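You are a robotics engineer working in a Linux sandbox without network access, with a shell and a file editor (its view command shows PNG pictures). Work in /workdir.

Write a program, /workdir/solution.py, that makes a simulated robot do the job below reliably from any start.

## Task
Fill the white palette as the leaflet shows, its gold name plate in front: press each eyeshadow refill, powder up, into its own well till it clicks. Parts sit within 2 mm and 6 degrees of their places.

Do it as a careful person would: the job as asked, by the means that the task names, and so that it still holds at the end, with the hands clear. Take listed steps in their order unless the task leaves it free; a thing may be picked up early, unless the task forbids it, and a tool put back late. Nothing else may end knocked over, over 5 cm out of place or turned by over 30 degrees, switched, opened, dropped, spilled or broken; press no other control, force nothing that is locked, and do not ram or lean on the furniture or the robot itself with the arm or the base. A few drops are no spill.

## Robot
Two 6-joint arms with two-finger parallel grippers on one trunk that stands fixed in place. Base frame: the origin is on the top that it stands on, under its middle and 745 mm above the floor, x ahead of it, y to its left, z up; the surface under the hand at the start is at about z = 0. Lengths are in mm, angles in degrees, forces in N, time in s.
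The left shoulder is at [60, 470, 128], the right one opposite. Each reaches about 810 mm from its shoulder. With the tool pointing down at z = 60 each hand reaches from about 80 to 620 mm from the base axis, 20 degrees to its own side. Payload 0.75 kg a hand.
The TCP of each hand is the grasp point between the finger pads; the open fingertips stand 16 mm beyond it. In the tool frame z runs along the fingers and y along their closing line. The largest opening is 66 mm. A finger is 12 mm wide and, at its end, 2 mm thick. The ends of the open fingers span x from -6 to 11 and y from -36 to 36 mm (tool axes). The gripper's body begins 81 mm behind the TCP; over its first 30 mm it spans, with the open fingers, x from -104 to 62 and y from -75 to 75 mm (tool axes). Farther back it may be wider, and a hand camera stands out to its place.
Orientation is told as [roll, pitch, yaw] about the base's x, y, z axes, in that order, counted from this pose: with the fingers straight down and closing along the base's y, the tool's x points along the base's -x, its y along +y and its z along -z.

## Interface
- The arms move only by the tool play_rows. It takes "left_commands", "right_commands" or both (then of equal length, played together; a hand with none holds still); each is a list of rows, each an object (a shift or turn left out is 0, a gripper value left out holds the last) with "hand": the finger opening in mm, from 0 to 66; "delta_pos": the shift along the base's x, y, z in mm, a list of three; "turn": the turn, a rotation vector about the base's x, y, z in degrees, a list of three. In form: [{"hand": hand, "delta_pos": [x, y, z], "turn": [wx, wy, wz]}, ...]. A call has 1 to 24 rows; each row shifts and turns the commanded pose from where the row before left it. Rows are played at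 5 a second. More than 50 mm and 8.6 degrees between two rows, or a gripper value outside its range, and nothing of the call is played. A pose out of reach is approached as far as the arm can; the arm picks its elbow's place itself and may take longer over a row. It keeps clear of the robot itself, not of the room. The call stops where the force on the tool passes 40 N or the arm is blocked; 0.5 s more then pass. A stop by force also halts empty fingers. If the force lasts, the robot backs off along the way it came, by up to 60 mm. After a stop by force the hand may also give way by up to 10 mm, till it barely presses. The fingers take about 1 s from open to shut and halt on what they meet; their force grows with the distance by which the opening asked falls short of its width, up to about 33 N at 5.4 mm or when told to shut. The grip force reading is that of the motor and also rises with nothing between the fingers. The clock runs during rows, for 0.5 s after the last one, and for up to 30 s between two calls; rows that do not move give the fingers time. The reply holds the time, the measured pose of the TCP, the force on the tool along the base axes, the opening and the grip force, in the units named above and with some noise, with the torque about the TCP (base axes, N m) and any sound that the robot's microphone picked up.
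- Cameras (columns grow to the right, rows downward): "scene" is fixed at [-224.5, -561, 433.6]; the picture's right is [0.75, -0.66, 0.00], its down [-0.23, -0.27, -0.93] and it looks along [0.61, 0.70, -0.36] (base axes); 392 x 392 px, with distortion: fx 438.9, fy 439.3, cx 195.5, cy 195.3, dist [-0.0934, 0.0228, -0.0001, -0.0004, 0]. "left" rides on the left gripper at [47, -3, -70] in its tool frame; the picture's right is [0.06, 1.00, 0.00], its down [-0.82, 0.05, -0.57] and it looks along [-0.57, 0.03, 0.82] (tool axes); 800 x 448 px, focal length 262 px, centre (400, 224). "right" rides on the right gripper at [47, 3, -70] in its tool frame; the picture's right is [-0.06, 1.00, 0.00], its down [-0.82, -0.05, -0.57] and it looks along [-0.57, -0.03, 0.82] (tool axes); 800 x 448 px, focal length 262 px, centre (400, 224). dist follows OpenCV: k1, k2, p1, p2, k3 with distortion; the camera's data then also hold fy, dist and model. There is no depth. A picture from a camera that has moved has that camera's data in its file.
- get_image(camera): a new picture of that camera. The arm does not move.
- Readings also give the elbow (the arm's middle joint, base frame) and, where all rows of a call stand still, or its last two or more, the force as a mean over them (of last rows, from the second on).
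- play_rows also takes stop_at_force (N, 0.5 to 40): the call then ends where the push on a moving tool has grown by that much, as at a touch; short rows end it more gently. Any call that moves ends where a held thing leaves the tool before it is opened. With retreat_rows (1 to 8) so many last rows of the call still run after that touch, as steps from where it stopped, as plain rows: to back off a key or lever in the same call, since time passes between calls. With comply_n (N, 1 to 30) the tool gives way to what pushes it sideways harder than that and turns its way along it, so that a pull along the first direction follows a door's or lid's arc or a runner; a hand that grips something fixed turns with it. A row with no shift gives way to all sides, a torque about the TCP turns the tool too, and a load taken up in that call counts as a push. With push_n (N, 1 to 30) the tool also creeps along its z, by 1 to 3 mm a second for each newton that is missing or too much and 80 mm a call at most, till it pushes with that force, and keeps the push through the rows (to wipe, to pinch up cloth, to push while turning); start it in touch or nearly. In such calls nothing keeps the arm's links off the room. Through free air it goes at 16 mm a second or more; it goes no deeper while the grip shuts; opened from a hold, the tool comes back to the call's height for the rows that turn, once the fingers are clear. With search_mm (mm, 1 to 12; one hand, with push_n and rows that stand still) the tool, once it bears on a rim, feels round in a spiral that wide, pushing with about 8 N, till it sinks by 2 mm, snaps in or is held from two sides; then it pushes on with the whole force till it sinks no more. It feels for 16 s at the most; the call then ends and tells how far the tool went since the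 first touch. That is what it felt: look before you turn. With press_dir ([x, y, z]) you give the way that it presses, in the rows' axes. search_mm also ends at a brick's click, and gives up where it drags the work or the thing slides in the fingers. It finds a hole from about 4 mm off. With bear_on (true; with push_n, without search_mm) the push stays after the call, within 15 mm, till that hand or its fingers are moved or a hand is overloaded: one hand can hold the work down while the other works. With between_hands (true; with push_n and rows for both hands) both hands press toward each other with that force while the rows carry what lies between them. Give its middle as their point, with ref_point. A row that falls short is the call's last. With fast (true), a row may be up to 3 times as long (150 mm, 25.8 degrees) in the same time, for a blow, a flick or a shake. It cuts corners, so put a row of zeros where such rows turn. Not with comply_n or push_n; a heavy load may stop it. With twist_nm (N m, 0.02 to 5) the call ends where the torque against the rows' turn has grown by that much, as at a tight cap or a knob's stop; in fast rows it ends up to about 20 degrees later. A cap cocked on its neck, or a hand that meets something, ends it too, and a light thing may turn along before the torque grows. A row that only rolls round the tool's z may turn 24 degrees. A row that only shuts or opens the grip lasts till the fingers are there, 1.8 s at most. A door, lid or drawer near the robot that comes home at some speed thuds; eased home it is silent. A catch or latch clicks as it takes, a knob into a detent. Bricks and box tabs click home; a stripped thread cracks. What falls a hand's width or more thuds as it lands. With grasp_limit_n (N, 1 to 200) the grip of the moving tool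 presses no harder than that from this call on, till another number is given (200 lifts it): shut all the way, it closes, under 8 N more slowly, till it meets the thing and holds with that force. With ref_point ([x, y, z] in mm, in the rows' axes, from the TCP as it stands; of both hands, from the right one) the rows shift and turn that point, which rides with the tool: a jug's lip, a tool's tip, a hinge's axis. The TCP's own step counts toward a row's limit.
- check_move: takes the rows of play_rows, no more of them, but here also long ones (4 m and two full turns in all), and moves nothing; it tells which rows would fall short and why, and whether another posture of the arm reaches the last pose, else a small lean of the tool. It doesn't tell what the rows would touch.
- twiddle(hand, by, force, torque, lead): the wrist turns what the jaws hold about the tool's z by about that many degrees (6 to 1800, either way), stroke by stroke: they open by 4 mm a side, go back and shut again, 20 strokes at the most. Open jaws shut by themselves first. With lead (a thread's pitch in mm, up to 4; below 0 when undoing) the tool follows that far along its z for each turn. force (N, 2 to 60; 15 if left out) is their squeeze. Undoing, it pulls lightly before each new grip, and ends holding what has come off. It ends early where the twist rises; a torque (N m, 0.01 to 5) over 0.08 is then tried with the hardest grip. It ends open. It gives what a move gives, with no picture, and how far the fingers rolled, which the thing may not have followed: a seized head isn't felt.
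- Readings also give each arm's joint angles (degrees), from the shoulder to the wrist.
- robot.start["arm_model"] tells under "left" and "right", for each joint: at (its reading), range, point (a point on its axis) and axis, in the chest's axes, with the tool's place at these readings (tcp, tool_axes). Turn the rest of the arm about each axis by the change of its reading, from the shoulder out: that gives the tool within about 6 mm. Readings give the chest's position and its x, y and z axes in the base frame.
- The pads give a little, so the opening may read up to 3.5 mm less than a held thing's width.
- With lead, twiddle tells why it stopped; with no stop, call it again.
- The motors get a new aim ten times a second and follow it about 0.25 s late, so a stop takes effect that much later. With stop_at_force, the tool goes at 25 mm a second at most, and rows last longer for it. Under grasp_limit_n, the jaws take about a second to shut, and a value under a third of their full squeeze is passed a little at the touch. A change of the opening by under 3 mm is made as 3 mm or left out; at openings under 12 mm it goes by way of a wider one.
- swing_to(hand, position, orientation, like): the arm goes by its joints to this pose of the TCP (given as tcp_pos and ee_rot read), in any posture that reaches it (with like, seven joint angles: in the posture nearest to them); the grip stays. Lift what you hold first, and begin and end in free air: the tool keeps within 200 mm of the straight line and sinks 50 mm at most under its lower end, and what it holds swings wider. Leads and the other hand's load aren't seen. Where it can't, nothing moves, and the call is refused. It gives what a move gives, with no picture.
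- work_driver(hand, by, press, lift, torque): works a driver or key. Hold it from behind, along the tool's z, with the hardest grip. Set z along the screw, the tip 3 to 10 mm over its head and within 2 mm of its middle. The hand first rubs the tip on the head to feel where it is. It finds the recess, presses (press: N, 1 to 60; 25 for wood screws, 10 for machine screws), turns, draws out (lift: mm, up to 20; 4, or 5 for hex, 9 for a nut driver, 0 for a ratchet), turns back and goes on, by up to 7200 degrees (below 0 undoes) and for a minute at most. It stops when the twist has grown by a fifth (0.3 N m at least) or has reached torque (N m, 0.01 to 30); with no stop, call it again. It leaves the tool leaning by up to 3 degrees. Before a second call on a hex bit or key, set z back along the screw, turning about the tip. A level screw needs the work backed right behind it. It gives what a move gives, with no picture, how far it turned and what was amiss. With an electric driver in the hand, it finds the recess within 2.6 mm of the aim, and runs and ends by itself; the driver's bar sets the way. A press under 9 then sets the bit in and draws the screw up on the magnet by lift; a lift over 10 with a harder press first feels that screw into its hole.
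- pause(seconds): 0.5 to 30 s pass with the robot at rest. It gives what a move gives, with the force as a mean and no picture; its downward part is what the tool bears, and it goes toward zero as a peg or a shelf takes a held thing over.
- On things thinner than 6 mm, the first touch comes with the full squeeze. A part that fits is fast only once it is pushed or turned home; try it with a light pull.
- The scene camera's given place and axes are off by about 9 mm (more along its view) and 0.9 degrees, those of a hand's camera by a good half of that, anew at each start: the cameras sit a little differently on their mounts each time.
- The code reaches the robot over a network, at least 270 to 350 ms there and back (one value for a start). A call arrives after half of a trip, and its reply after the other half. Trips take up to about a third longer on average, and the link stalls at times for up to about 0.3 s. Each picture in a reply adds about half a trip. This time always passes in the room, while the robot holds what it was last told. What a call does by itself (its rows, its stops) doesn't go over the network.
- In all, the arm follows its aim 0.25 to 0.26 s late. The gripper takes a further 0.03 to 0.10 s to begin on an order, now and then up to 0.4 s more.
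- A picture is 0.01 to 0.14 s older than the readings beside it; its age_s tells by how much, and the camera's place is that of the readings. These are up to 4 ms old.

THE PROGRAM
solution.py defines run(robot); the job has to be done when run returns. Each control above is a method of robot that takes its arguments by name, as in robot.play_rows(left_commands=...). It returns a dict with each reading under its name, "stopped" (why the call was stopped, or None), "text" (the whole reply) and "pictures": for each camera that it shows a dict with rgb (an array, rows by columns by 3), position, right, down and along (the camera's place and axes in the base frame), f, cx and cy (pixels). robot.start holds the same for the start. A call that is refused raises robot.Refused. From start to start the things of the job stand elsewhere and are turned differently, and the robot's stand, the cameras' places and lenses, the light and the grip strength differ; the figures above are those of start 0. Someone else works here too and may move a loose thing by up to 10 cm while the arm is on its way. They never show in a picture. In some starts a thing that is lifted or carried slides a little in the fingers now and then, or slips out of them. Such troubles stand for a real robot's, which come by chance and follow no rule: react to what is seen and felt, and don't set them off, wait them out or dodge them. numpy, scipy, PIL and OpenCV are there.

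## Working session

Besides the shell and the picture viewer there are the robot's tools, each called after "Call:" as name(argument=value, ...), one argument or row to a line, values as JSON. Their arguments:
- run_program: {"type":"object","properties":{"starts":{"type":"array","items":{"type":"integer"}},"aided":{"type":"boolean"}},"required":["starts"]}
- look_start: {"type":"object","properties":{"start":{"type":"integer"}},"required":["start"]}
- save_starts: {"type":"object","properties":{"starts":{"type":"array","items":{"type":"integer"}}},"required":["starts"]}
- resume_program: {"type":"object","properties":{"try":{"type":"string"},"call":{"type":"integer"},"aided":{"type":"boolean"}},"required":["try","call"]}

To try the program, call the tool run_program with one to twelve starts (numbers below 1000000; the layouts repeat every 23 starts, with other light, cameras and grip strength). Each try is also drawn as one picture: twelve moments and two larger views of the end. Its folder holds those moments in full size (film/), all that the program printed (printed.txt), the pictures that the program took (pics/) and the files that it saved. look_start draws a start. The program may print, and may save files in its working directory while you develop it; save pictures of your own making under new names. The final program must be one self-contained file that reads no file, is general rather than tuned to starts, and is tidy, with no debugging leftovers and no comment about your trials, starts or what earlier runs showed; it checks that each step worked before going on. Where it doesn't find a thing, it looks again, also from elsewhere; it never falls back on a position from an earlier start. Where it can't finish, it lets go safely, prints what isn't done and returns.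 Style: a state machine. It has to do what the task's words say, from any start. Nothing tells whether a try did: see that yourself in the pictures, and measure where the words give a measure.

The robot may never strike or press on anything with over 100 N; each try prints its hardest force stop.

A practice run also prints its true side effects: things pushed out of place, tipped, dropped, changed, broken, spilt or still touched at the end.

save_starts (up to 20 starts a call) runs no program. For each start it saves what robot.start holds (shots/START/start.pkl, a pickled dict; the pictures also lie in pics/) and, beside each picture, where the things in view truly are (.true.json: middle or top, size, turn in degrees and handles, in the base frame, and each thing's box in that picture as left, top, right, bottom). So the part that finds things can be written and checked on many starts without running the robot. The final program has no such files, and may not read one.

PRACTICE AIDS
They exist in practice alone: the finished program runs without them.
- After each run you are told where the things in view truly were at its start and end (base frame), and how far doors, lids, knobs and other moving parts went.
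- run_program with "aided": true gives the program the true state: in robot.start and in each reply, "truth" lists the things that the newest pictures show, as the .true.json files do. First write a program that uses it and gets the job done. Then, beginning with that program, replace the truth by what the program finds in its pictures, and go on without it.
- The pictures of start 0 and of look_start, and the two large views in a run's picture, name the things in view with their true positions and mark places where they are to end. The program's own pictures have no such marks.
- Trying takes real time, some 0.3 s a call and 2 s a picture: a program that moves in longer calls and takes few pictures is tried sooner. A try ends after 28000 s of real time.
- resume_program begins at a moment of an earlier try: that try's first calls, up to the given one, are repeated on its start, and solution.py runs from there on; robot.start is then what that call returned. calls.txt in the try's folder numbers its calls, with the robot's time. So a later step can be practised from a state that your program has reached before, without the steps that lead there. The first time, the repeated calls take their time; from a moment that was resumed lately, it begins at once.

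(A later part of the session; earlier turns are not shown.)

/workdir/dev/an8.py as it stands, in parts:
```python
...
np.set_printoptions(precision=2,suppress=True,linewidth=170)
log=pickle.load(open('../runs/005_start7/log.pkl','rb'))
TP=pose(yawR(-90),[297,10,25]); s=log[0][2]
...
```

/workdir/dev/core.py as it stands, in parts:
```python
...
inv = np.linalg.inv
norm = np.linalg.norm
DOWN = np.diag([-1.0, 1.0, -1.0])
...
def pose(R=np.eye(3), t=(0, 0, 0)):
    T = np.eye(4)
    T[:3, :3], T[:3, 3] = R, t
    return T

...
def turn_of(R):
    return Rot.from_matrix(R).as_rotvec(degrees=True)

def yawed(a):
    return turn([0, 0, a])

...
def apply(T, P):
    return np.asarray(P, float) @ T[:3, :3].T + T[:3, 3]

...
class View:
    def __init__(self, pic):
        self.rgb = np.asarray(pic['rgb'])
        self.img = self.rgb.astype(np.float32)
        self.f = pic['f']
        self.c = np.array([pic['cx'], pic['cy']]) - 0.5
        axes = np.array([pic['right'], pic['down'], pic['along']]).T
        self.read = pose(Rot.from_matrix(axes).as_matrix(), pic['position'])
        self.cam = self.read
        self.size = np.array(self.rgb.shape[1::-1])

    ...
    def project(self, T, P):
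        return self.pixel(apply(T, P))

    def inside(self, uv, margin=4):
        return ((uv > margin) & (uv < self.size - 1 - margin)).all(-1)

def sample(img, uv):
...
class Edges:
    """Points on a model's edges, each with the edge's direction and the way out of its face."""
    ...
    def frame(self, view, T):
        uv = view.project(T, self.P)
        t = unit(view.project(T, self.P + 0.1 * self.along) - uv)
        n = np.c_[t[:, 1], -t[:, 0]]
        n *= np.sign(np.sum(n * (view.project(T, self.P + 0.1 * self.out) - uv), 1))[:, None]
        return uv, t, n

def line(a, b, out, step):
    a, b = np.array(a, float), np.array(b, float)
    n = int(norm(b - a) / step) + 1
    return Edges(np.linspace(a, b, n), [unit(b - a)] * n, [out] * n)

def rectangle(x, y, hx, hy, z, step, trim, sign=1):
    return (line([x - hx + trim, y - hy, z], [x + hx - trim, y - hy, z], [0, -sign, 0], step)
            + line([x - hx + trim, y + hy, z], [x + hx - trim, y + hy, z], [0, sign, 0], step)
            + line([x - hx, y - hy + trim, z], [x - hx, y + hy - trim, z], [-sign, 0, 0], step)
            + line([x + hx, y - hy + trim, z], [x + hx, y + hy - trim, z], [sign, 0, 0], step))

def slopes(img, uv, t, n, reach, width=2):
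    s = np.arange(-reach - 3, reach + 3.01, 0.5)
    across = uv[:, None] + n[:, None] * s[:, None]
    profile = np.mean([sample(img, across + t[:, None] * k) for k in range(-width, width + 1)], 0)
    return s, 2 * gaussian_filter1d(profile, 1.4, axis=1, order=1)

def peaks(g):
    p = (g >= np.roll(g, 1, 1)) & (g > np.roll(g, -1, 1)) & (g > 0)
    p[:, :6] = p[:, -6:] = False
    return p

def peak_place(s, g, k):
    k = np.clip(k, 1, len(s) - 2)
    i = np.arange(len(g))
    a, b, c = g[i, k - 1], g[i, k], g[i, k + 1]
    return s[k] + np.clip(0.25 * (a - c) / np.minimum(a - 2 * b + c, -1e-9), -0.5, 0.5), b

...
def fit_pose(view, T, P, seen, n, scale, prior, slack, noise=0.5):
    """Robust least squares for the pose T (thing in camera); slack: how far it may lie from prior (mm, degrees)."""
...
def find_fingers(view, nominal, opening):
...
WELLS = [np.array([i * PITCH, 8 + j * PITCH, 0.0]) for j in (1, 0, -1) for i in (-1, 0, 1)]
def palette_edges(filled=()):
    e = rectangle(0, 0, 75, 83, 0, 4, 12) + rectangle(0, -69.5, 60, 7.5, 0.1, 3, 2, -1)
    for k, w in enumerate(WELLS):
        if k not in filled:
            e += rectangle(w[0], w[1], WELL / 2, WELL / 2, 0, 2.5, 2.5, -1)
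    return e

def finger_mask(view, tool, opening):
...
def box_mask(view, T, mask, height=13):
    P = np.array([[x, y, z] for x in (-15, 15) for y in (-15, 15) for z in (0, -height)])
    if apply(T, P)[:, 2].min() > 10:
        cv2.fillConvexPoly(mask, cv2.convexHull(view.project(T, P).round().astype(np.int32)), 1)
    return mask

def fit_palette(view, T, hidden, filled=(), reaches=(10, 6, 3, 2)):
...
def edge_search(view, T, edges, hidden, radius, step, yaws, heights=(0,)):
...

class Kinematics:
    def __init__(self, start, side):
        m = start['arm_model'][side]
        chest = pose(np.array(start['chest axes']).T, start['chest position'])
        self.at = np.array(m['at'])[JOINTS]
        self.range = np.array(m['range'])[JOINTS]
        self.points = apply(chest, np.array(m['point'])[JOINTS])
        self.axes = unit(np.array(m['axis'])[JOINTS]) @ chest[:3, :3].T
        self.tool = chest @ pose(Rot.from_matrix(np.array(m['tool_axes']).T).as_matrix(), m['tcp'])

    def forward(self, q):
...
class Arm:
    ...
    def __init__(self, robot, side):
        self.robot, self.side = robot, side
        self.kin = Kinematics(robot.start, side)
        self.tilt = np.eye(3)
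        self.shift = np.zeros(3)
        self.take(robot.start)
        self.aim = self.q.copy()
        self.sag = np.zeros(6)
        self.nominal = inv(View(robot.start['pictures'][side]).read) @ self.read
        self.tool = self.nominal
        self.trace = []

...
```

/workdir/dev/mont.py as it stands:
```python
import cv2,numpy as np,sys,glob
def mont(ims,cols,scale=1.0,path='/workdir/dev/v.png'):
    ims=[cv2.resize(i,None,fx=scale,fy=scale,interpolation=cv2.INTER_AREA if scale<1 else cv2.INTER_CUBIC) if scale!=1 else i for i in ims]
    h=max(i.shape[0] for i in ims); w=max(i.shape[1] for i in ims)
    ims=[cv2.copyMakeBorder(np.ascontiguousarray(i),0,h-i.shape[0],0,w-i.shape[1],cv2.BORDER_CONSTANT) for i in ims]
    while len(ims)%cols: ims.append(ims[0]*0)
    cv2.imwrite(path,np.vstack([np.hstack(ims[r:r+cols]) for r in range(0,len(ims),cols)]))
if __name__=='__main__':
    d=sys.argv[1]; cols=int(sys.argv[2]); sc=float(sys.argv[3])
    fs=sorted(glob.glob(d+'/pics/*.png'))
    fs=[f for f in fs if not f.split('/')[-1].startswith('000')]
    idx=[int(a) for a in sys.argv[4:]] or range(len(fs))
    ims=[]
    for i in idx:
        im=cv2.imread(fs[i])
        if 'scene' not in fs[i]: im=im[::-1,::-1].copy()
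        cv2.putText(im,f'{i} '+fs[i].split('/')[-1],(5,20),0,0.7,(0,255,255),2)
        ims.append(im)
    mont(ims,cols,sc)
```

View /workdir/dev/v.png

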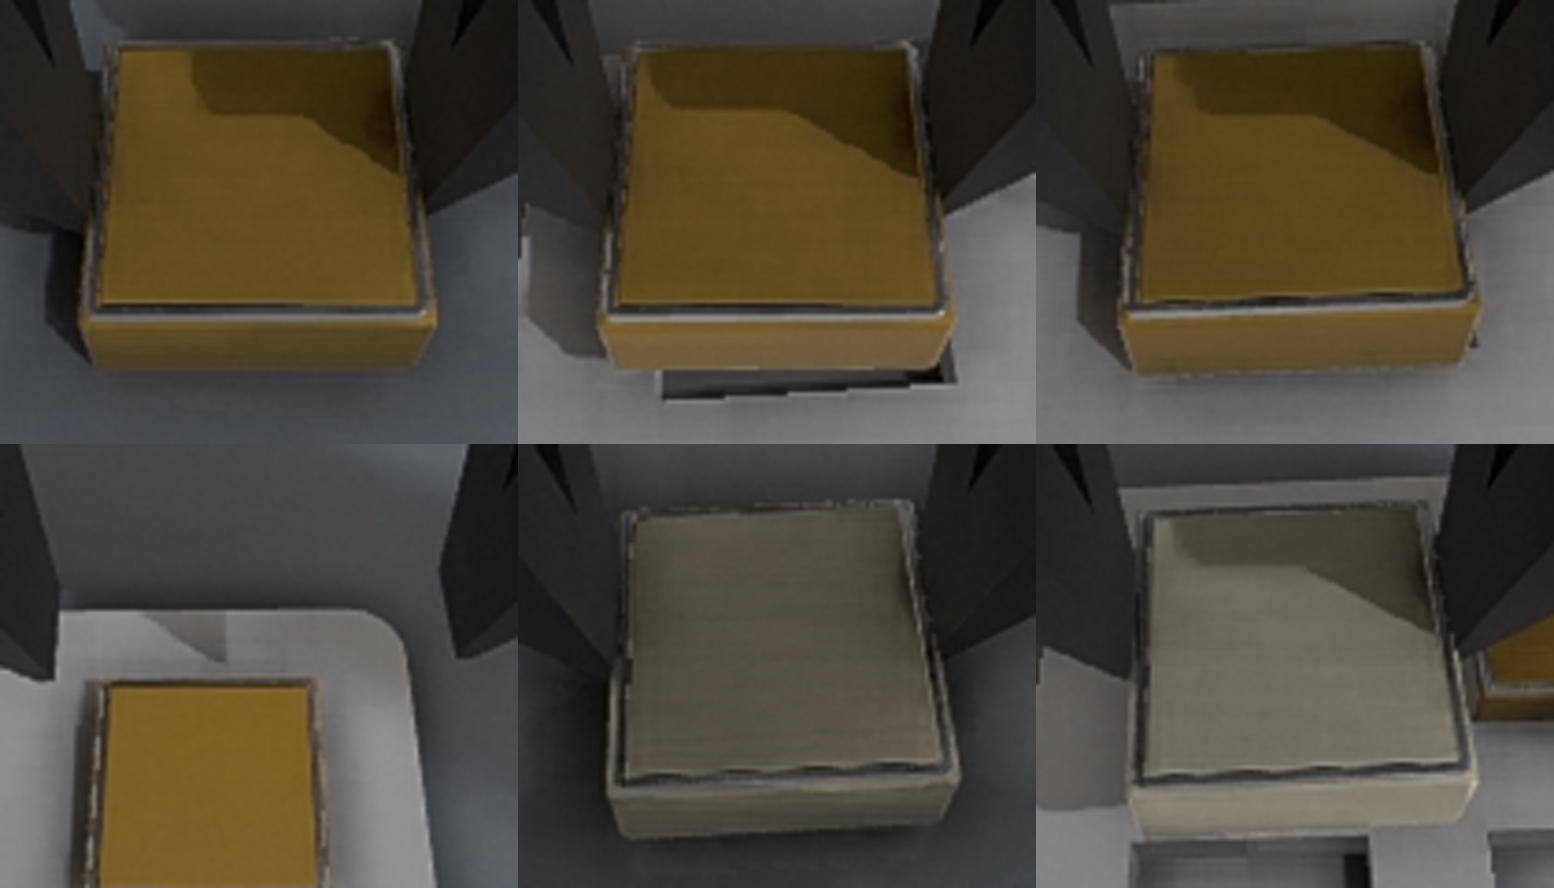

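```bash
cd /workdir/dev; python3 - <<'EOF'
s=open('core.py').read()
new='''
# ---- refills
POWDER, HEIGHT = 13.0, 13.0

def refill_edges(view, T):
    powder = rectangle(0, 0, POWDER, POWDER, 0, 1.2, 1.5)
    eye = inv(T)[:3, 3]
    body = Edges([], [], [])
    sides = [np.array(d, float) for d in ((1, 0, 0), (0, 1, 0), (-1, 0, 0), (0, -1, 0))]
    facing = [eye @ d > 15 for d in sides]
    for k, d in enumerate(sides):
        e = sides[(k + 1) % 4]
        if eye @ d > 24:
            foot = 14.8 * d - [0, 0, HEIGHT - 0.3]
            body += line(foot - 12.5 * e, foot + 12.5 * e, d, 1.2)
        if facing[k] != facing[(k + 1) % 4]:
            corner = 14.8 * (d + e)
            body += line(corner - [0, 0, 3.5], corner - [0, 0, HEIGHT - 1.5], e if facing[k] else d, 1.0)
    return powder, body

def colour_edges(view, edges, T, reach, first):
    uv, t, n = edges.frame(view, T)
    s, g = slopes(view.soft, uv, t, n, reach, 1)
    g = norm(g, axis=2)
    score = g * peaks(g)
    if first:
        k = (score >= np.maximum(0.4 * score.max(1, keepdims=True), 1e-6)).argmax(1)
    else:
        k = (score * np.exp(-0.5 * (s / reach) ** 2)).argmax(1)
    off, height = peak_place(s, g, k)
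    return uv + n * off[:, None], n, view.inside(uv) & (score.max(1) > 0) & (height > 0.12)

def fit_refill(view, T, prior, slack, hidden=None, reaches=(5, 4, 3, 2.5)):
    for k, reach in enumerate(reaches):
        powder, body = refill_edges(view, T)
        parts = [(powder, reach, True)] + ([(body, min(reach, 3), False)] if k and len(body.P) else [])
        P = np.vstack([e.P for e, _, _ in parts])
        seen, n, ok = (np.concatenate(a) for a in zip(*(colour_edges(view, e, T, r, first) for e, r, first in parts)))
        if hidden is not None:
            ok &= sample(hidden, seen) == 0
        T, r, cov = fit_pose(view, T, P[ok], seen[ok], n[ok], max(0.6, reach / 3), prior, slack)
    good = np.zeros(len(P))
    good[ok] = abs(r) < 0.8
    view.debug = (P, seen, n, ok)
    return T, good[:len(powder.P)].reshape(4, -1).mean(1), cov

'''
s=s.replace("\n\nclass Kinematics:",new+"\nclass Kinematics:")
s=s.replace("        self.f = pic['f']\n","        self.soft = np.sqrt(self.img + 4)\n        self.f = pic['f']\n")
open('core.py','w').write(s)
EOF
cat > util.py <<'EOF'
from core import *
import pickle
from mont import mont
np.set_printoptions(precision=2,suppress=True,linewidth=200)
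def mkview(rec):
    tag,rgb,read,cam,tool,op=rec[:6]
    v=View({'rgb':rgb,'f':261.8,'cx':400,'cy':224,'right':read[:3,0],'down':read[:3,1],'along':read[:3,2],'position':read[:3,3]})
    v.cam=cam;v.tool=tool;v.opening=op;v.tag=tag;return v
def crop(v,T,pts=(),half=62,z=4):
    c=v.project(T,[0,0,-4]).round().astype(int)
    im=cv2.getRectSubPix(np.ascontiguousarray(v.rgb[...,::-1]),(2*half+1,2*half+1),(float(c[0]),float(c[1])))
    im=cv2.resize(cv2.convertScaleAbs(im,alpha=1.4),None,fx=z,fy=z,interpolation=cv2.INTER_CUBIC)
    for P,col in pts:
        for p in P: cv2.circle(im,tuple(((p-c+half+0.5)*z).astype(int)),1,col,-1)
    return im[::-1,::-1].copy()
EOF
cat > an9.py <<'EOF'
from util import *
views,tr=pickle.load(open('../runs/008_start8/log.pkl','rb'))
ims=[];Pal=None
for i in list(range(1,13)):
    v=mkview(views[i])
    if v.opening>35:
        c=[245,-95,22] if 'gold' in v.tag else [365,-165,22]
        if v.tag=='after': c=[351,19,32]
        T0=inv(v.cam)@pose(t=c)
    else: T0=v.tool@pose(DOWN,[3,0,11])
    T,q,cov=fit_refill(v,T0,T0,[10,10,10,10,10,10],reaches=(8,5,4,3,2.5))
    P,seen,n,ok=v.debug; r=np.sum((seen-v.project(T,P))*n,1)
    H=inv(v.tool)@T;W=v.cam@T
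    print(v.tag,'hand',H[:3,3],turn_of(H[:3,:3]@DOWN),'world',W[:3,3],turn_of(W[:3,:3]),q,np.sqrt(np.diag(cov))*[1,1,1,57,57,57],'res',np.median(r[:80].reshape(4,-1),1),np.median(r[80:]))
    if v.tag in('near','near2','pushed','after'):
        hid=finger_mask(v,v.tool,v.opening);box_mask(v,T,hid)
        Tp=fit_palette(v,inv(v.cam)@pose(yawed(-92.7),[297.4,65.7,25]),hid,[2])[0]
        D=inv(Tp@pose(t=WELLS[2]))@T; print('     in well: top',D[:3,3],'bottom',apply(D,[0,0,-13]),turn_of(D[:3,:3]@yawed(-90)))
    if i in (1,3,6,7,8,12): ims.append(crop(v,T,[(v.project(T,P),(0,255,0)),(seen[ok],(0,0,255))]))
mont(ims,3)
EOF
python3 an9.py
```

```text
hover gold hand [ 4.5   7.87 34.5 ] [-1.88 -2.41  3.86] world [242.32 -90.89  23.39] [ 1.36 -1.88 -4.21] [1. 1. 1. 1.] [0.06 0.05 0.17 0.72 0.27 0.25] res [ 0.11  0.16 -0.12 -0.14] -0.05769074220284757
pre gold hand [5.37 3.8  9.32] [ 1.81 -2.44  5.1 ] world [242.63 -90.95  23.36] [-1.83 -2.28 -5.29] [0.6  0.2  0.95 0.75] [0.06 0.05 0.15 0.69 0.22 0.28] res [ 0.58  1.29 -0.06 -0.65] -0.14617065091546064
grip gold hand [5.24 0.06 9.8 ] [-0.96 -2.64  3.61] world [242.38 -94.71  23.05] [ 0.91 -2.58 -3.9 ] [0.5 0.7 1.  0.9] [0.05 0.05 0.12 0.6  0.21 0.26] res [ 0.53  0.2   0.02 -0.05] -0.06427602767578904
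over hand [ 5.39 -0.07  9.32] [-1.84 -2.94  2.63] world [346.06  12.27  64.43] [ 1.53 -2.4  -2.56] [0.9  0.6  1.   0.55] [0.05 0.05 0.13 0.59 0.22 0.24] res [ 0.41  0.4  -0.05 -0.32] -0.04156284440345426
near hand [5.41 0.05 9.42] [-0.01 -2.35  3.59] world [347.    19.82  48.02] [ 0.34 -2.39 -6.15] [0.6  0.65 1.   0.8 ] [0.05 0.05 0.12 0.64 0.21 0.27] res [ 0.04  0.08 -0.06 -0.06] 0.003806029336455209
     in well: top [-2.6  -2.12 22.99] bottom [-2.67 -1.57 10.  ] [ 2.41  0.37 -3.44]
near2 hand [5.25 0.04 9.74] [-1.22 -2.56  3.28] world [345.73  17.51  40.53] [ 1.08 -2.25 -5.87] [0.55 0.7  0.8  0.65] [0.06 0.05 0.14 0.61 0.24 0.25] res [ 0.45  0.14  0.03 -0.36] 0.016687340601574698
     in well: top [-0.26 -3.48 15.22] bottom [-0.51 -2.97  2.23] [ 2.21  1.17 -3.06]
pushed hand [4.98 0.17 9.44] [2.43 0.31 2.78] world [348.44  18.77  36.41] [-1.09 -0.08 -5.51] [0.5 0.8 0.9 0.4] [0.06 0.05 0.13 0.6  0.23 0.25] res [ 0.36  0.    0.04 -1.04] 0.005615473704138814
     in well: top [-0.95 -1.51 12.2 ] bottom [-0.7  -1.49 -0.8 ] [ 0.12 -1.11 -2.71]
after hand [ 4.65  5.52 53.54] [-2.09 -3.77  2.74] world [349.82  17.68  31.18] [ 1.43 -3.38 -2.47] [1. 1. 1. 1.] [0.07 0.05 0.26 1.06 0.32 0.27] res [ 0.38  0.31 -0.05 -0.35] -0.05613572248998614
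     in well: top [0.28 0.04 6.33] bottom [-0.06  0.78 -6.64] [ 3.26  1.52 -0.22]
hover cream hand [ 1.55  7.91 36.26] [-0.96 -3.39  4.12] world [ 361.75 -159.07   22.82] [ 0.67 -2.67 -4.32] [1. 1. 1. 1.] [0.06 0.04 0.18 0.62 0.28 0.24] res [ 0.2   0.29  0.02 -0.22] -0.06987033698229349
pre cream hand [-2.54  1.83 22.12] [-4.38  3.93  2.83] world [ 371.18 -163.18   11.72] [ 4.38  3.78 -2.67] [0.6 0.  0.1 1. ] [0.14 0.09 0.24 0.81 0.56 0.47] res [ 0.01 -2.22 -0.22 -0.07] -0.15116401381025346
grip cream hand [ 2.52  0.02 10.81] [ 1.64 19.91  2.68] world [ 366.32 -164.68   23.44] [-1.54 19.73 -2.64] [0.75 0.5  0.1  0.85] [0.12 0.04 0.12 0.46 0.3  0.31] res [-0.13  0.26 -0.09  0.02] 0.16396736894120745
over hand [ 6.54  0.11 10.72] [ 1.64 -1.15 -0.18] world [321.9   56.86  72.55] [-0.   -2.92  0.62] [0.8  0.85 0.65 0.8 ] [0.06 0.04 0.12 0.56 0.27 0.22] res [ 0.14 -0.11  0.25  0.08] -0.014820598803401586
```

View /workdir/dev/v.png

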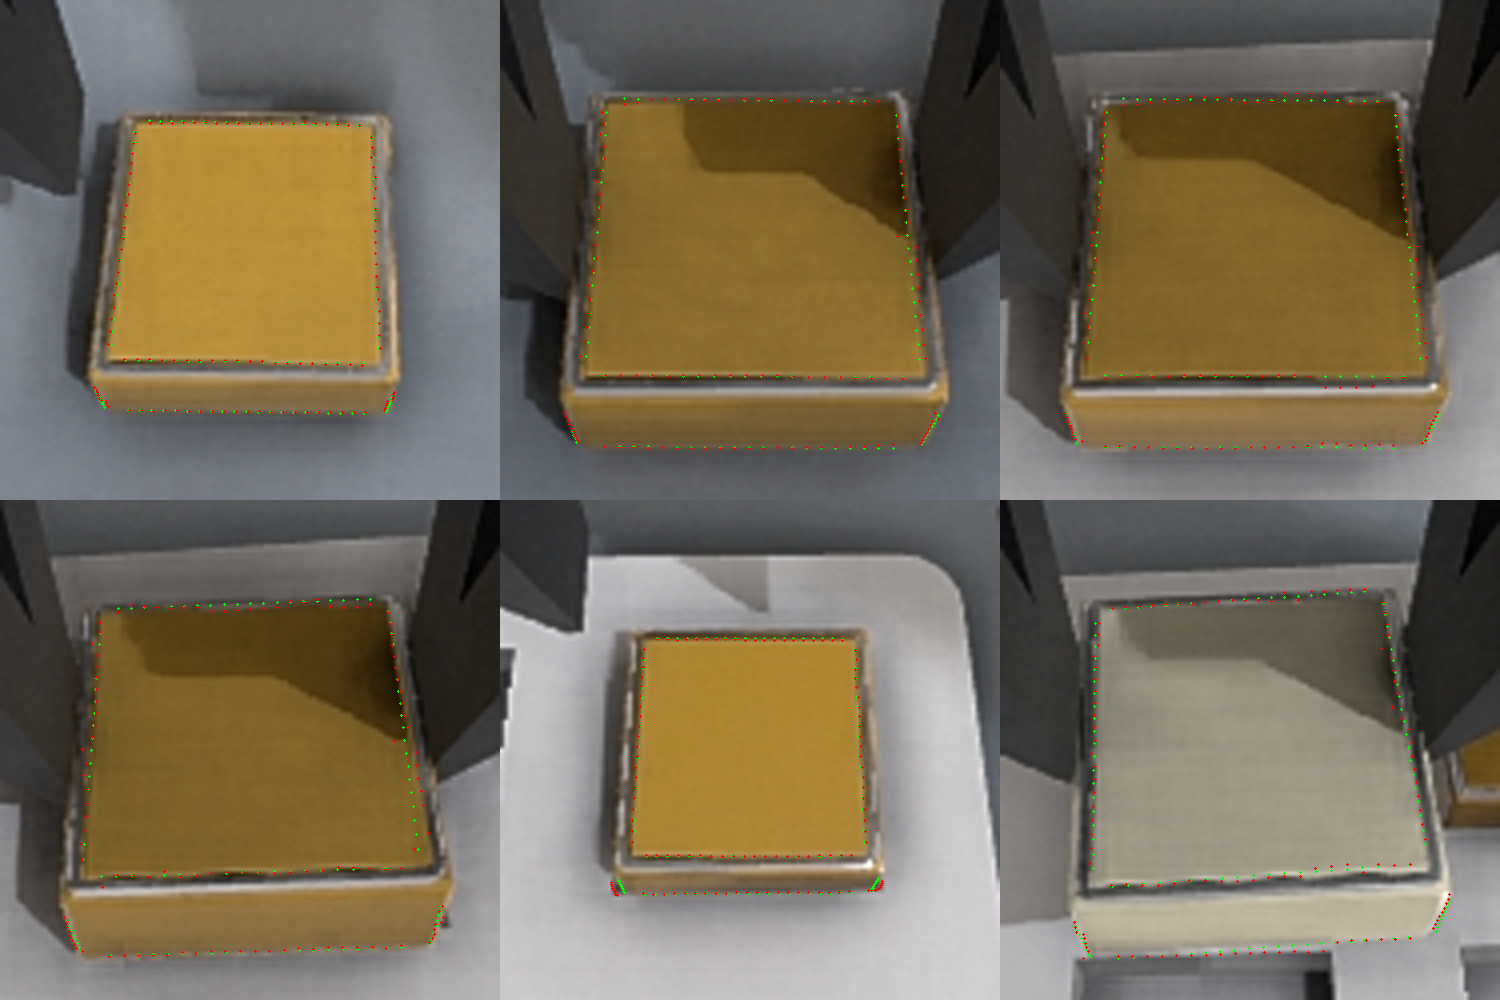

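```bash
cd /workdir/dev; cat > an10.py <<'EOF'
from util import *
import core
from scipy.optimize import least_squares
log=pickle.load(open('../runs/005_start7/log.pkl','rb'));s=log[0][2]
TP=pose(yawed(-90),[297,10,25]);D=[]
class R: start=s
arms={h:Arm(R,h) for h in ('left','right')}
for h,A in arms.items(): A.tool=find_fingers(View(s['pictures'][h]),A.nominal,66)[0]
for k,h,r in log[1:]:
    if k!='pic': continue
    v=View(r['pictures'][h]);A=arms[h]
    if abs(v.read[1,3])>200 or v.read[2,3]>220: continue
    hid=finger_mask(v,A.tool,66)
    T=edge_search(v,inv(v.read)@TP,palette_edges()[::3],hid,20,2,(-4,0,4)); T,n,m,_=fit_palette(v,T,hid); v.cam=TP@inv(T)
    for t in r['truth']:
        if 'shadow' not in t['name']: continue
        T0=inv(v.cam)@pose(yawed(t['yaw']),[*t['centre'][:2],22])
        uv=v.project(T0,[[x,y,z] for x in(-15,15) for y in (-15,15) for z in (0,-13)])
        if norm(T0[:3,3])>200 or not v.inside(uv).all() or sample(hid,uv).any(): continue
        T,q,cov=fit_refill(v,T0,T0,[3,3,1,.3,.3,3]); P,seen,n,ok=v.debug
        if q.min()<0.5: continue
        D.append((v,T0,P[ok],seen[ok],n[ok],t['name'].split()[0]))
print(len(D))
def res(x,D):
    o=[]
    for i,(v,T0,P,seen,n,_) in enumerate(D):
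        P=P.copy();top=P[:,2]==0;foot=P[:,2]<-12.6;vert=~top&~foot
        P[top,:2]*=x[0]/13;P[top,2]=x[1];P[foot,:2]*=x[2]/14.8;P[vert,:2]*=x[3]/14.8
        y=x[4+3*i:7+3*i]
        o.append(np.sum((v.project(T0@pose(yawed(y[2]),[y[0],y[1],0]),P)-seen)*n,1)); o.append(y[:2]*0.5)
    return np.concatenate(o)
for nm in [None]+sorted(set(d[5] for d in D)):
    E=[d for d in D if nm in (None,d[5])]
    x=least_squares(res,np.r_[13,0,14.8,14.8,np.zeros(3*len(E))],loss='soft_l1',f_scale=0.3,args=(E,)); print(nm,len(E),x.x[:4],np.median(abs(x.fun)),np.std(x.x[4:].reshape(-1,3),0))
EOF
python3 an10.py
```

```text
2
None 2 [13.37 -1.78 15.47 14.77] 0.1723840681813364 [0.69 0.36 0.13]
black 1 [13.28 -0.57 14.52 14.45] 0.175773822162532 [0. 0. 0.]
pink 1 [12.9   3.39 14.42 14.36] 0.14652779971204263 [0. 0. 0.]
```

```bash
cd /workdir; ls; ls dev runs; wc -l dev/core.py dev/exp1.py; cat dev/core.py
```

```text
dev
pics
runs
shots
solution.py
start0
dev:
an1.py
an10.py
an2.py
an3.py
an4.py
an5.py
an6.py
an7.py
an8.py
an9.py
core.py
dims.py
exp1.py
kin.py
mont.py
scenes0.png
scenes1.png
scenes2.png
trk.py
util.py
v.png

runs:
003_start4
004_start0
005_start7
006_start7
007_start7
008_start8
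  405 dev/core.py
   51 dev/exp1.py
  456 total
import numpy as np
import cv2
from scipy.ndimage import gaussian_filter1d
from scipy.spatial.transform import Rotation as Rot

inv = np.linalg.inv
norm = np.linalg.norm
DOWN = np.diag([-1.0, 1.0, -1.0])
JOINTS = [0, 1, 3, 4, 5, 6]
PALETTE_TOP = 25.0
BOARD_TOP = 9.0
REFILL_TOP = 22.0
TIP = np.array([3.2, 0.0, 16.0])

def pose(R=np.eye(3), t=(0, 0, 0)):
    T = np.eye(4)
    T[:3, :3], T[:3, 3] = R, t
    return T

def turn(v):
    return Rot.from_rotvec(v, degrees=True).as_matrix()

def turn_of(R):
    return Rot.from_matrix(R).as_rotvec(degrees=True)

def yawed(a):
    return turn([0, 0, a])

def yaw_of(T):
    return np.degrees(np.arctan2(T[1, 0], T[0, 0]))

def wrap(a, period=360.0):
    return (a + period / 2) % period - period / 2

def apply(T, P):
    return np.asarray(P, float) @ T[:3, :3].T + T[:3, 3]

def unit(v):
    return v / np.maximum(norm(v, axis=-1, keepdims=True), 1e-9)


class View:
    def __init__(self, pic):
        self.rgb = np.asarray(pic['rgb'])
        self.img = self.rgb.astype(np.float32)
        self.soft = np.sqrt(self.img + 4)
        self.f = pic['f']
        self.c = np.array([pic['cx'], pic['cy']]) - 0.5
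        axes = np.array([pic['right'], pic['down'], pic['along']]).T
        self.read = pose(Rot.from_matrix(axes).as_matrix(), pic['position'])
        self.cam = self.read
        self.size = np.array(self.rgb.shape[1::-1])

    def pixel(self, Q):
        return Q[..., :2] / np.maximum(Q[..., 2:], 1.0) * self.f + self.c

    def project(self, T, P):
        return self.pixel(apply(T, P))

    def inside(self, uv, margin=4):
        return ((uv > margin) & (uv < self.size - 1 - margin)).all(-1)

def sample(img, uv):
    uv = np.asarray(uv, np.float32)
    flat = uv.reshape(-1, 2)
    pad = -len(flat) % 512
    grid = np.concatenate([flat, np.zeros((pad, 2), np.float32)]).reshape(-1, 512, 2)
    out = cv2.remap(img, grid, None, cv2.INTER_LINEAR, borderMode=cv2.BORDER_REPLICATE)
    return out.reshape(-1, *img.shape[2:])[:len(flat)].reshape(*uv.shape[:-1], *img.shape[2:])


class Edges:
    """Points on a model's edges, each with the edge's direction and the way out of its face."""
    def __init__(self, P, along, out):
        self.P, self.along, self.out = (np.array(a, float).reshape(-1, 3) for a in (P, along, out))

    def __getitem__(self, k):
        return Edges(self.P[k], self.along[k], self.out[k])

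    def __add__(self, o):
        return Edges(*(np.vstack(a) for a in ((self.P, o.P), (self.along, o.along), (self.out, o.out))))

    def frame(self, view, T):
        uv = view.project(T, self.P)
        t = unit(view.project(T, self.P + 0.1 * self.along) - uv)
        n = np.c_[t[:, 1], -t[:, 0]]
        n *= np.sign(np.sum(n * (view.project(T, self.P + 0.1 * self.out) - uv), 1))[:, None]
        return uv, t, n

def line(a, b, out, step):
    a, b = np.array(a, float), np.array(b, float)
    n = int(norm(b - a) / step) + 1
    return Edges(np.linspace(a, b, n), [unit(b - a)] * n, [out] * n)

def rectangle(x, y, hx, hy, z, step, trim, sign=1):
    return (line([x - hx + trim, y - hy, z], [x + hx - trim, y - hy, z], [0, -sign, 0], step)
            + line([x - hx + trim, y + hy, z], [x + hx - trim, y + hy, z], [0, sign, 0], step)
            + line([x - hx, y - hy + trim, z], [x - hx, y + hy - trim, z], [-sign, 0, 0], step)
            + line([x + hx, y - hy + trim, z], [x + hx, y + hy - trim, z], [sign, 0, 0], step))

def slopes(img, uv, t, n, reach, width=2):
    s = np.arange(-reach - 3, reach + 3.01, 0.5)
    across = uv[:, None] + n[:, None] * s[:, None]
    profile = np.mean([sample(img, across + t[:, None] * k) for k in range(-width, width + 1)], 0)
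    return s, 2 * gaussian_filter1d(profile, 1.4, axis=1, order=1)

def peaks(g):
    p = (g >= np.roll(g, 1, 1)) & (g > np.roll(g, -1, 1)) & (g > 0)
    p[:, :6] = p[:, -6:] = False
    return p

def peak_place(s, g, k):
    k = np.clip(k, 1, len(s) - 2)
    i = np.arange(len(g))
    a, b, c = g[i, k - 1], g[i, k], g[i, k + 1]
    return s[k] + np.clip(0.25 * (a - c) / np.minimum(a - 2 * b + c, -1e-9), -0.5, 0.5), b

def falling_edges(view, img, edges, T, reach, least):
    uv, t, n = edges.frame(view, T)
    s, g = slopes(img, uv, t, n, reach)
    g = -g
    score = g * np.exp(-0.5 * (s / reach) ** 2) * peaks(g)
    off, height = peak_place(s, g, score.argmax(1))
    ok = view.inside(uv) & (apply(T, edges.P)[:, 2] > 20) & (score.max(1) > 0) & (height > least)
    return uv + n * off[:, None], n, ok

def fit_pose(view, T, P, seen, n, scale, prior, slack, noise=0.5):
    """Robust least squares for the pose T (thing in camera); slack: how far it may lie from prior (mm, degrees)."""
    hold = noise ** 2 / np.r_[slack[:3], np.radians(slack[3:])] ** 2
    for _ in range(5):
        Q = apply(T, P)
        r = np.sum((view.pixel(Q) - seen) * n, 1)
        d = (np.c_[n, -np.sum(n * Q[:, :2], 1) / Q[:, 2]] * view.f / Q[:, 2:]) @ T[:3, :3]
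        J = np.c_[d, np.cross(P, d)]
        w = 1 / (1 + (r / scale) ** 2) ** 2
        D = inv(prior) @ T
        H = J.T @ (J * w[:, None]) + np.diag(hold)
        x = -np.linalg.solve(H, J.T @ (w * r) + hold * np.r_[D[:3, 3], np.radians(turn_of(D[:3, :3]))])
        T = T @ pose(turn(np.degrees(x[3:])), x[:3])
    return T, np.sum((view.project(T, P) - seen) * n, 1), inv(H) * noise ** 2

# ---- fingers
def finger_edges(opening):
    e = Edges([], [], [])
    for s in (-1, 1):
        y = s * opening / 2
        e += line([0.3, y, 16], [6.2, y, 16], [0, s, 0], 0.8)
        e += line([-1.88, y, 14.5], [-4.0, y, 2], [0, s, 0], 1.1)
        e += line([8.6, y + s * 1.8, 14.5], [12.97, y + s * 1.8, 2], [-1, 0, 0], 1.1)
    return e

def find_fingers(view, nominal, opening):
    edges = finger_edges(opening)
    img = np.log(view.img.max(2) + 20)
    soft = cv2.GaussianBlur(img, (0, 0), 1.5)
    shifts = np.stack(np.meshgrid(*[np.arange(-20, 20.1, 1.25)] * 3), -1).reshape(-1, 3)
    few = edges[::2]
    n = few.frame(view, nominal)[2]
    uv = view.project(nominal, few.P + shifts[:, None])
    dark = sample(soft, uv + 2.5 * n)
    score = np.minimum(sample(soft, uv - 2.5 * n) - dark, 0.4).mean(1) - 0.3 * dark.mean(1)
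    T = nominal @ pose(t=shifts[score.argmax()])
    for reach in (4, 3, 2):
        seen, n, ok = falling_edges(view, img, edges, T, reach, 0.02)
        T, r, _ = fit_pose(view, T, edges.P[ok], seen[ok], n[ok], 0.8, nominal, [20, 20, 20, 0.15, 0.15, 0.15])
    return T, np.sum(abs(r) < 0.8) / len(edges.P)

# ---- palette
WELL, PITCH = 30.8, 46.0
WELLS = [np.array([i * PITCH, 8 + j * PITCH, 0.0]) for j in (1, 0, -1) for i in (-1, 0, 1)]

def palette_edges(filled=()):
    e = rectangle(0, 0, 75, 83, 0, 4, 12) + rectangle(0, -69.5, 60, 7.5, 0.1, 3, 2, -1)
    for k, w in enumerate(WELLS):
        if k not in filled:
            e += rectangle(w[0], w[1], WELL / 2, WELL / 2, 0, 2.5, 2.5, -1)
    return e

def finger_mask(view, tool, opening):
    mask = np.zeros(view.rgb.shape[:2], np.uint8)
    for s in (-1, 1):
        y = opening / 2
        P = np.array([[-2, y, 16], [8.3, y, 16], [8.3, y + 2, 16], [-2, y + 2, 16],
                      [-12, y, -40], [-12, y + 34, -40], [22, y + 26, -22], [22, y, -22], [22, y + 34, -45]]) * [1, s, 1]
        cv2.fillConvexPoly(mask, cv2.convexHull(view.project(tool, P).round().astype(np.int32)), 1)
    return mask

def box_mask(view, T, mask, height=13):
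    P = np.array([[x, y, z] for x in (-15, 15) for y in (-15, 15) for z in (0, -height)])
    if apply(T, P)[:, 2].min() > 10:
        cv2.fillConvexPoly(mask, cv2.convexHull(view.project(T, P).round().astype(np.int32)), 1)
    return mask

def fit_palette(view, T, hidden, filled=(), reaches=(10, 6, 3, 2)):
    edges = palette_edges(filled)
    img = view.img.min(2)
    prior = T
    for reach in reaches:
        mask = hidden.copy()
        for k in filled:
            box_mask(view, T @ pose(t=WELLS[k] + [0, 0, 5]), mask, 5)
        mask = cv2.dilate(mask, np.ones((9, 9), np.uint8))
        uv = view.project(T, edges.P)
        visible = view.inside(uv) & (sample(mask, uv) == 0)
        seen, n, ok = falling_edges(view, img, edges, T, reach, 2.0)
        ok &= visible
        T, r, cov = fit_pose(view, T, edges.P[ok], seen[ok], n[ok], max(0.7, reach / 2.5), prior, [30, 30, 10, 3, 3, 10])
    return T, int(np.sum(abs(r) < 0.7)), int(visible.sum()), cov

def edge_search(view, T, edges, hidden, radius, step, yaws, heights=(0,)):
    img = cv2.GaussianBlur(view.img.min(2), (0, 0), 2.0)
    g = np.dstack([cv2.Sobel(img, -1, 1, 0), cv2.Sobel(img, -1, 0, 1)])
    g *= (1 - cv2.dilate(hidden, np.ones((9, 9), np.uint8)))[..., None] / (norm(g, axis=2, keepdims=True) + 30)
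    g[:2] = g[-2:] = g[:, :2] = g[:, -2:] = 0
    span = np.arange(-radius, radius + 0.1, step)
    shifts = np.stack(np.meshgrid(span, span, heights), -1).reshape(-1, 3)
    best = (-np.inf, T)
    for a in yaws:
        Ta = T @ pose(yawed(a))
        n = edges.frame(view, Ta)[2]
        score = -np.einsum('kij,ij->k', sample(g, view.project(Ta, edges.P + shifts[:, None])), n)
        if score.max() > best[0]:
            best = (score.max(), Ta @ pose(t=shifts[score.argmax()]))
    return best[1]

# ---- refills
POWDER, HEIGHT = 13.0, 13.0

def refill_edges(view, T):
    powder = rectangle(0, 0, POWDER, POWDER, 0, 1.2, 1.5)
    eye = inv(T)[:3, 3]
    body = Edges([], [], [])
    sides = [np.array(d, float) for d in ((1, 0, 0), (0, 1, 0), (-1, 0, 0), (0, -1, 0))]
    facing = [eye @ d > 15 for d in sides]
    for k, d in enumerate(sides):
        e = sides[(k + 1) % 4]
        if eye @ d > 24:
            foot = 14.8 * d - [0, 0, HEIGHT - 0.3]
            body += line(foot - 12.5 * e, foot + 12.5 * e, d, 1.2)
        if facing[k] != facing[(k + 1) % 4]:
            corner = 14.8 * (d + e)
            body += line(corner - [0, 0, 3.5], corner - [0, 0, HEIGHT - 1.5], e if facing[k] else d, 1.0)
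    return powder, body

def colour_edges(view, edges, T, reach, first):
    uv, t, n = edges.frame(view, T)
    s, g = slopes(view.soft, uv, t, n, reach, 1)
    g = norm(g, axis=2)
    score = g * peaks(g)
    if first:
        k = (score >= np.maximum(0.4 * score.max(1, keepdims=True), 1e-6)).argmax(1)
    else:
        k = (score * np.exp(-0.5 * (s / reach) ** 2)).argmax(1)
    off, height = peak_place(s, g, k)
    return uv + n * off[:, None], n, view.inside(uv) & (score.max(1) > 0) & (height > 0.12)

def fit_refill(view, T, prior, slack, hidden=None, reaches=(5, 4, 3, 2.5)):
    for k, reach in enumerate(reaches):
        powder, body = refill_edges(view, T)
        parts = [(powder, reach, True)] + ([(body, min(reach, 3), False)] if k and len(body.P) else [])
        P = np.vstack([e.P for e, _, _ in parts])
        seen, n, ok = (np.concatenate(a) for a in zip(*(colour_edges(view, e, T, r, first) for e, r, first in parts)))
        if hidden is not None:
            ok &= sample(hidden, seen) == 0
        T, r, cov = fit_pose(view, T, P[ok], seen[ok], n[ok], max(0.6, reach / 3), prior, slack)
    good = np.zeros(len(P))
    good[ok] = abs(r) < 0.8
    view.debug = (P, seen, n, ok)
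    return T, good[:len(powder.P)].reshape(4, -1).mean(1), cov


class Kinematics:
    def __init__(self, start, side):
        m = start['arm_model'][side]
        chest = pose(np.array(start['chest axes']).T, start['chest position'])
        self.at = np.array(m['at'])[JOINTS]
        self.range = np.array(m['range'])[JOINTS]
        self.points = apply(chest, np.array(m['point'])[JOINTS])
        self.axes = unit(np.array(m['axis'])[JOINTS]) @ chest[:3, :3].T
        self.tool = chest @ pose(Rot.from_matrix(np.array(m['tool_axes']).T).as_matrix(), m['tcp'])

    def forward(self, q):
        T, axes, points = np.eye(4), [], []
        for axis, point, angle in zip(self.axes, self.points, q - self.at):
            axes.append(T[:3, :3] @ axis)
            points.append(apply(T, point))
            R = turn(axis * angle)
            T = T @ pose(R, point - R @ point)
        T = T @ self.tool
        return T, np.vstack([np.radians(np.cross(axes, T[:3, 3] - points)).T, np.transpose(axes)])

    def inverse(self, goal, q):
        q = np.array(q, float)
        for _ in range(40):
            T, J = self.forward(q)
            e = difference(goal, T)
            if abs(e).max() < 1e-3:
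                break
            step = np.linalg.solve(J.T @ J + 1e-4 * np.eye(6), J.T @ e)
            q += step * min(1, 15 / abs(step).max())
        return q

def difference(goal, T):
    return np.r_[goal[:3, 3] - T[:3, 3], turn_of(goal[:3, :3] @ T[:3, :3].T)]


class Arm:
    BAND = np.array([0.17, 1.4, 0.32, 0.22, 0.3, 0.25])

    def __init__(self, robot, side):
        self.robot, self.side = robot, side
        self.kin = Kinematics(robot.start, side)
        self.tilt = np.eye(3)
        self.shift = np.zeros(3)
        self.take(robot.start)
        self.aim = self.q.copy()
        self.sag = np.zeros(6)
        self.nominal = inv(View(robot.start['pictures'][side]).read) @ self.read
        self.tool = self.nominal
        self.trace = []

    def take(self, reply):
        s = self.side
        self.reply = reply
        self.read = pose(Rot.from_euler('xyz', reply[s + '_ee_rot'], degrees=True).as_matrix() @ DOWN, reply[s + '_tcp_pos'])
        self.q = self.kin.inverse(self.read, np.array(reply[s + '_joint angles'])[JOINTS])
        self.opening = reply[s + '_opening']
        self.force = np.array(reply[s + '_wrist_force'])

    def true(self, read):
        return pose(self.tilt @ read[:3, :3], read[:3, 3] + self.shift)

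    def as_read(self, T):
        return pose(self.tilt.T @ T[:3, :3], T[:3, 3] - self.shift)

    @property
    def now(self):
        return self.true(self.read)

    def look(self):
        view = View(self.robot.get_image(camera=self.side)['pictures'][self.side])
        view.hand = self.true(view.read @ self.nominal)
        view.cam = view.hand @ inv(self.tool)
        return view

    def play(self, rows, **options):
        reply = self.robot.play_rows(**{self.side + '_commands': rows}, **options)
        self.take(reply)
        return reply

    def rows_to(self, aim, step=30.0, least=1):
        d = difference(self.kin.forward(aim)[0], self.kin.forward(self.aim)[0])
        n = int(min(20, max(least, np.ceil(max(norm(d[:3]) / step, norm(d[3:]) / 7)))))
        self.aim = np.array(aim)
        return [{'delta_pos': (d[:3] / n).tolist(), 'turn': (d[3:] / n).tolist()} for _ in range(n)]

    def drive(self, q, way, opening=None, still=0, step=30.0, least=1, learn=True, **options):
        q0, a0 = self.q, self.aim
        rows = self.rows_to(q - self.sag + way * self.BAND, step, least) + [{} for _ in range(still)]
        if opening is not None:
            rows[0]['hand'] = float(opening)
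        reply = self.play(rows, **options)
        lag = self.q - self.aim
        if learn:
            slid = (self.q - q0) * way > 0.15
            self.sag = np.where(slid, lag + way * self.BAND, np.clip(self.sag, lag - self.BAND, lag + self.BAND))
        self.trace.append((q0, a0, q, way, self.q, self.aim, self.sag, self.force))
        return reply

    def move(self, goal, opening=None, **options):
        goal = self.as_read(goal)
        q = self.kin.inverse(goal, self.q)
        d = difference(goal, self.read)
        part = min(1.0, 30 / max(norm(d[:3]), 3 * norm(d[3:]), 1e-6))
        way = np.clip(np.linalg.solve(self.kin.forward(q)[1], d * part) / 0.15, -1, 1)
        return self.drive(q, way, opening, **options)

    def trim(self, goal, weights=(1, 1, 0.7, 0.5, 0.5, 1), **options):
        e = difference(self.as_read(goal), self.read)
        J = self.kin.forward(self.q)[1] * np.array(weights)[:, None]
        e = e * weights
        best = None
        for m in range(32):
            use = [j for j, bit in zip((0, 2, 3, 4, 5), range(5)) if m >> bit & 1]
            dq = np.zeros(6)
            if use:
                dq[use] = np.linalg.lstsq(J[:, use], e, rcond=None)[0]
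            cost = np.sum((J @ dq - e) ** 2) + np.sum(np.array([0.1, 0, 0.15, 0.07, 0.07, 0.04])[use])
            if best is None or cost < best[0]:
                best = (cost, dq)
        return self.drive(self.q + best[1], np.sign(best[1]), **options)

    def level(self, view, seen):
        """Correct the readings' tilt and height by the palette, which lies flat."""
        P = view.cam @ seen
        axis = np.cross(P[:3, 2], [0, 0, 1])
        self.tilt = turn(np.degrees(axis)) @ self.tilt
        hand = view.read @ self.nominal
        self.shift[2] += PALETTE_TOP - (self.true(hand) @ inv(self.tool) @ seen)[2, 3]
        view.hand = self.true(hand)
        view.cam = view.hand @ inv(self.tool)

def hand_at(point, yaw, lean=(0, 0, 0)):
    R = turn(lean) @ yawed(yaw) @ DOWN
    return pose(R, np.asarray(point, float) - R @ TIP)
```

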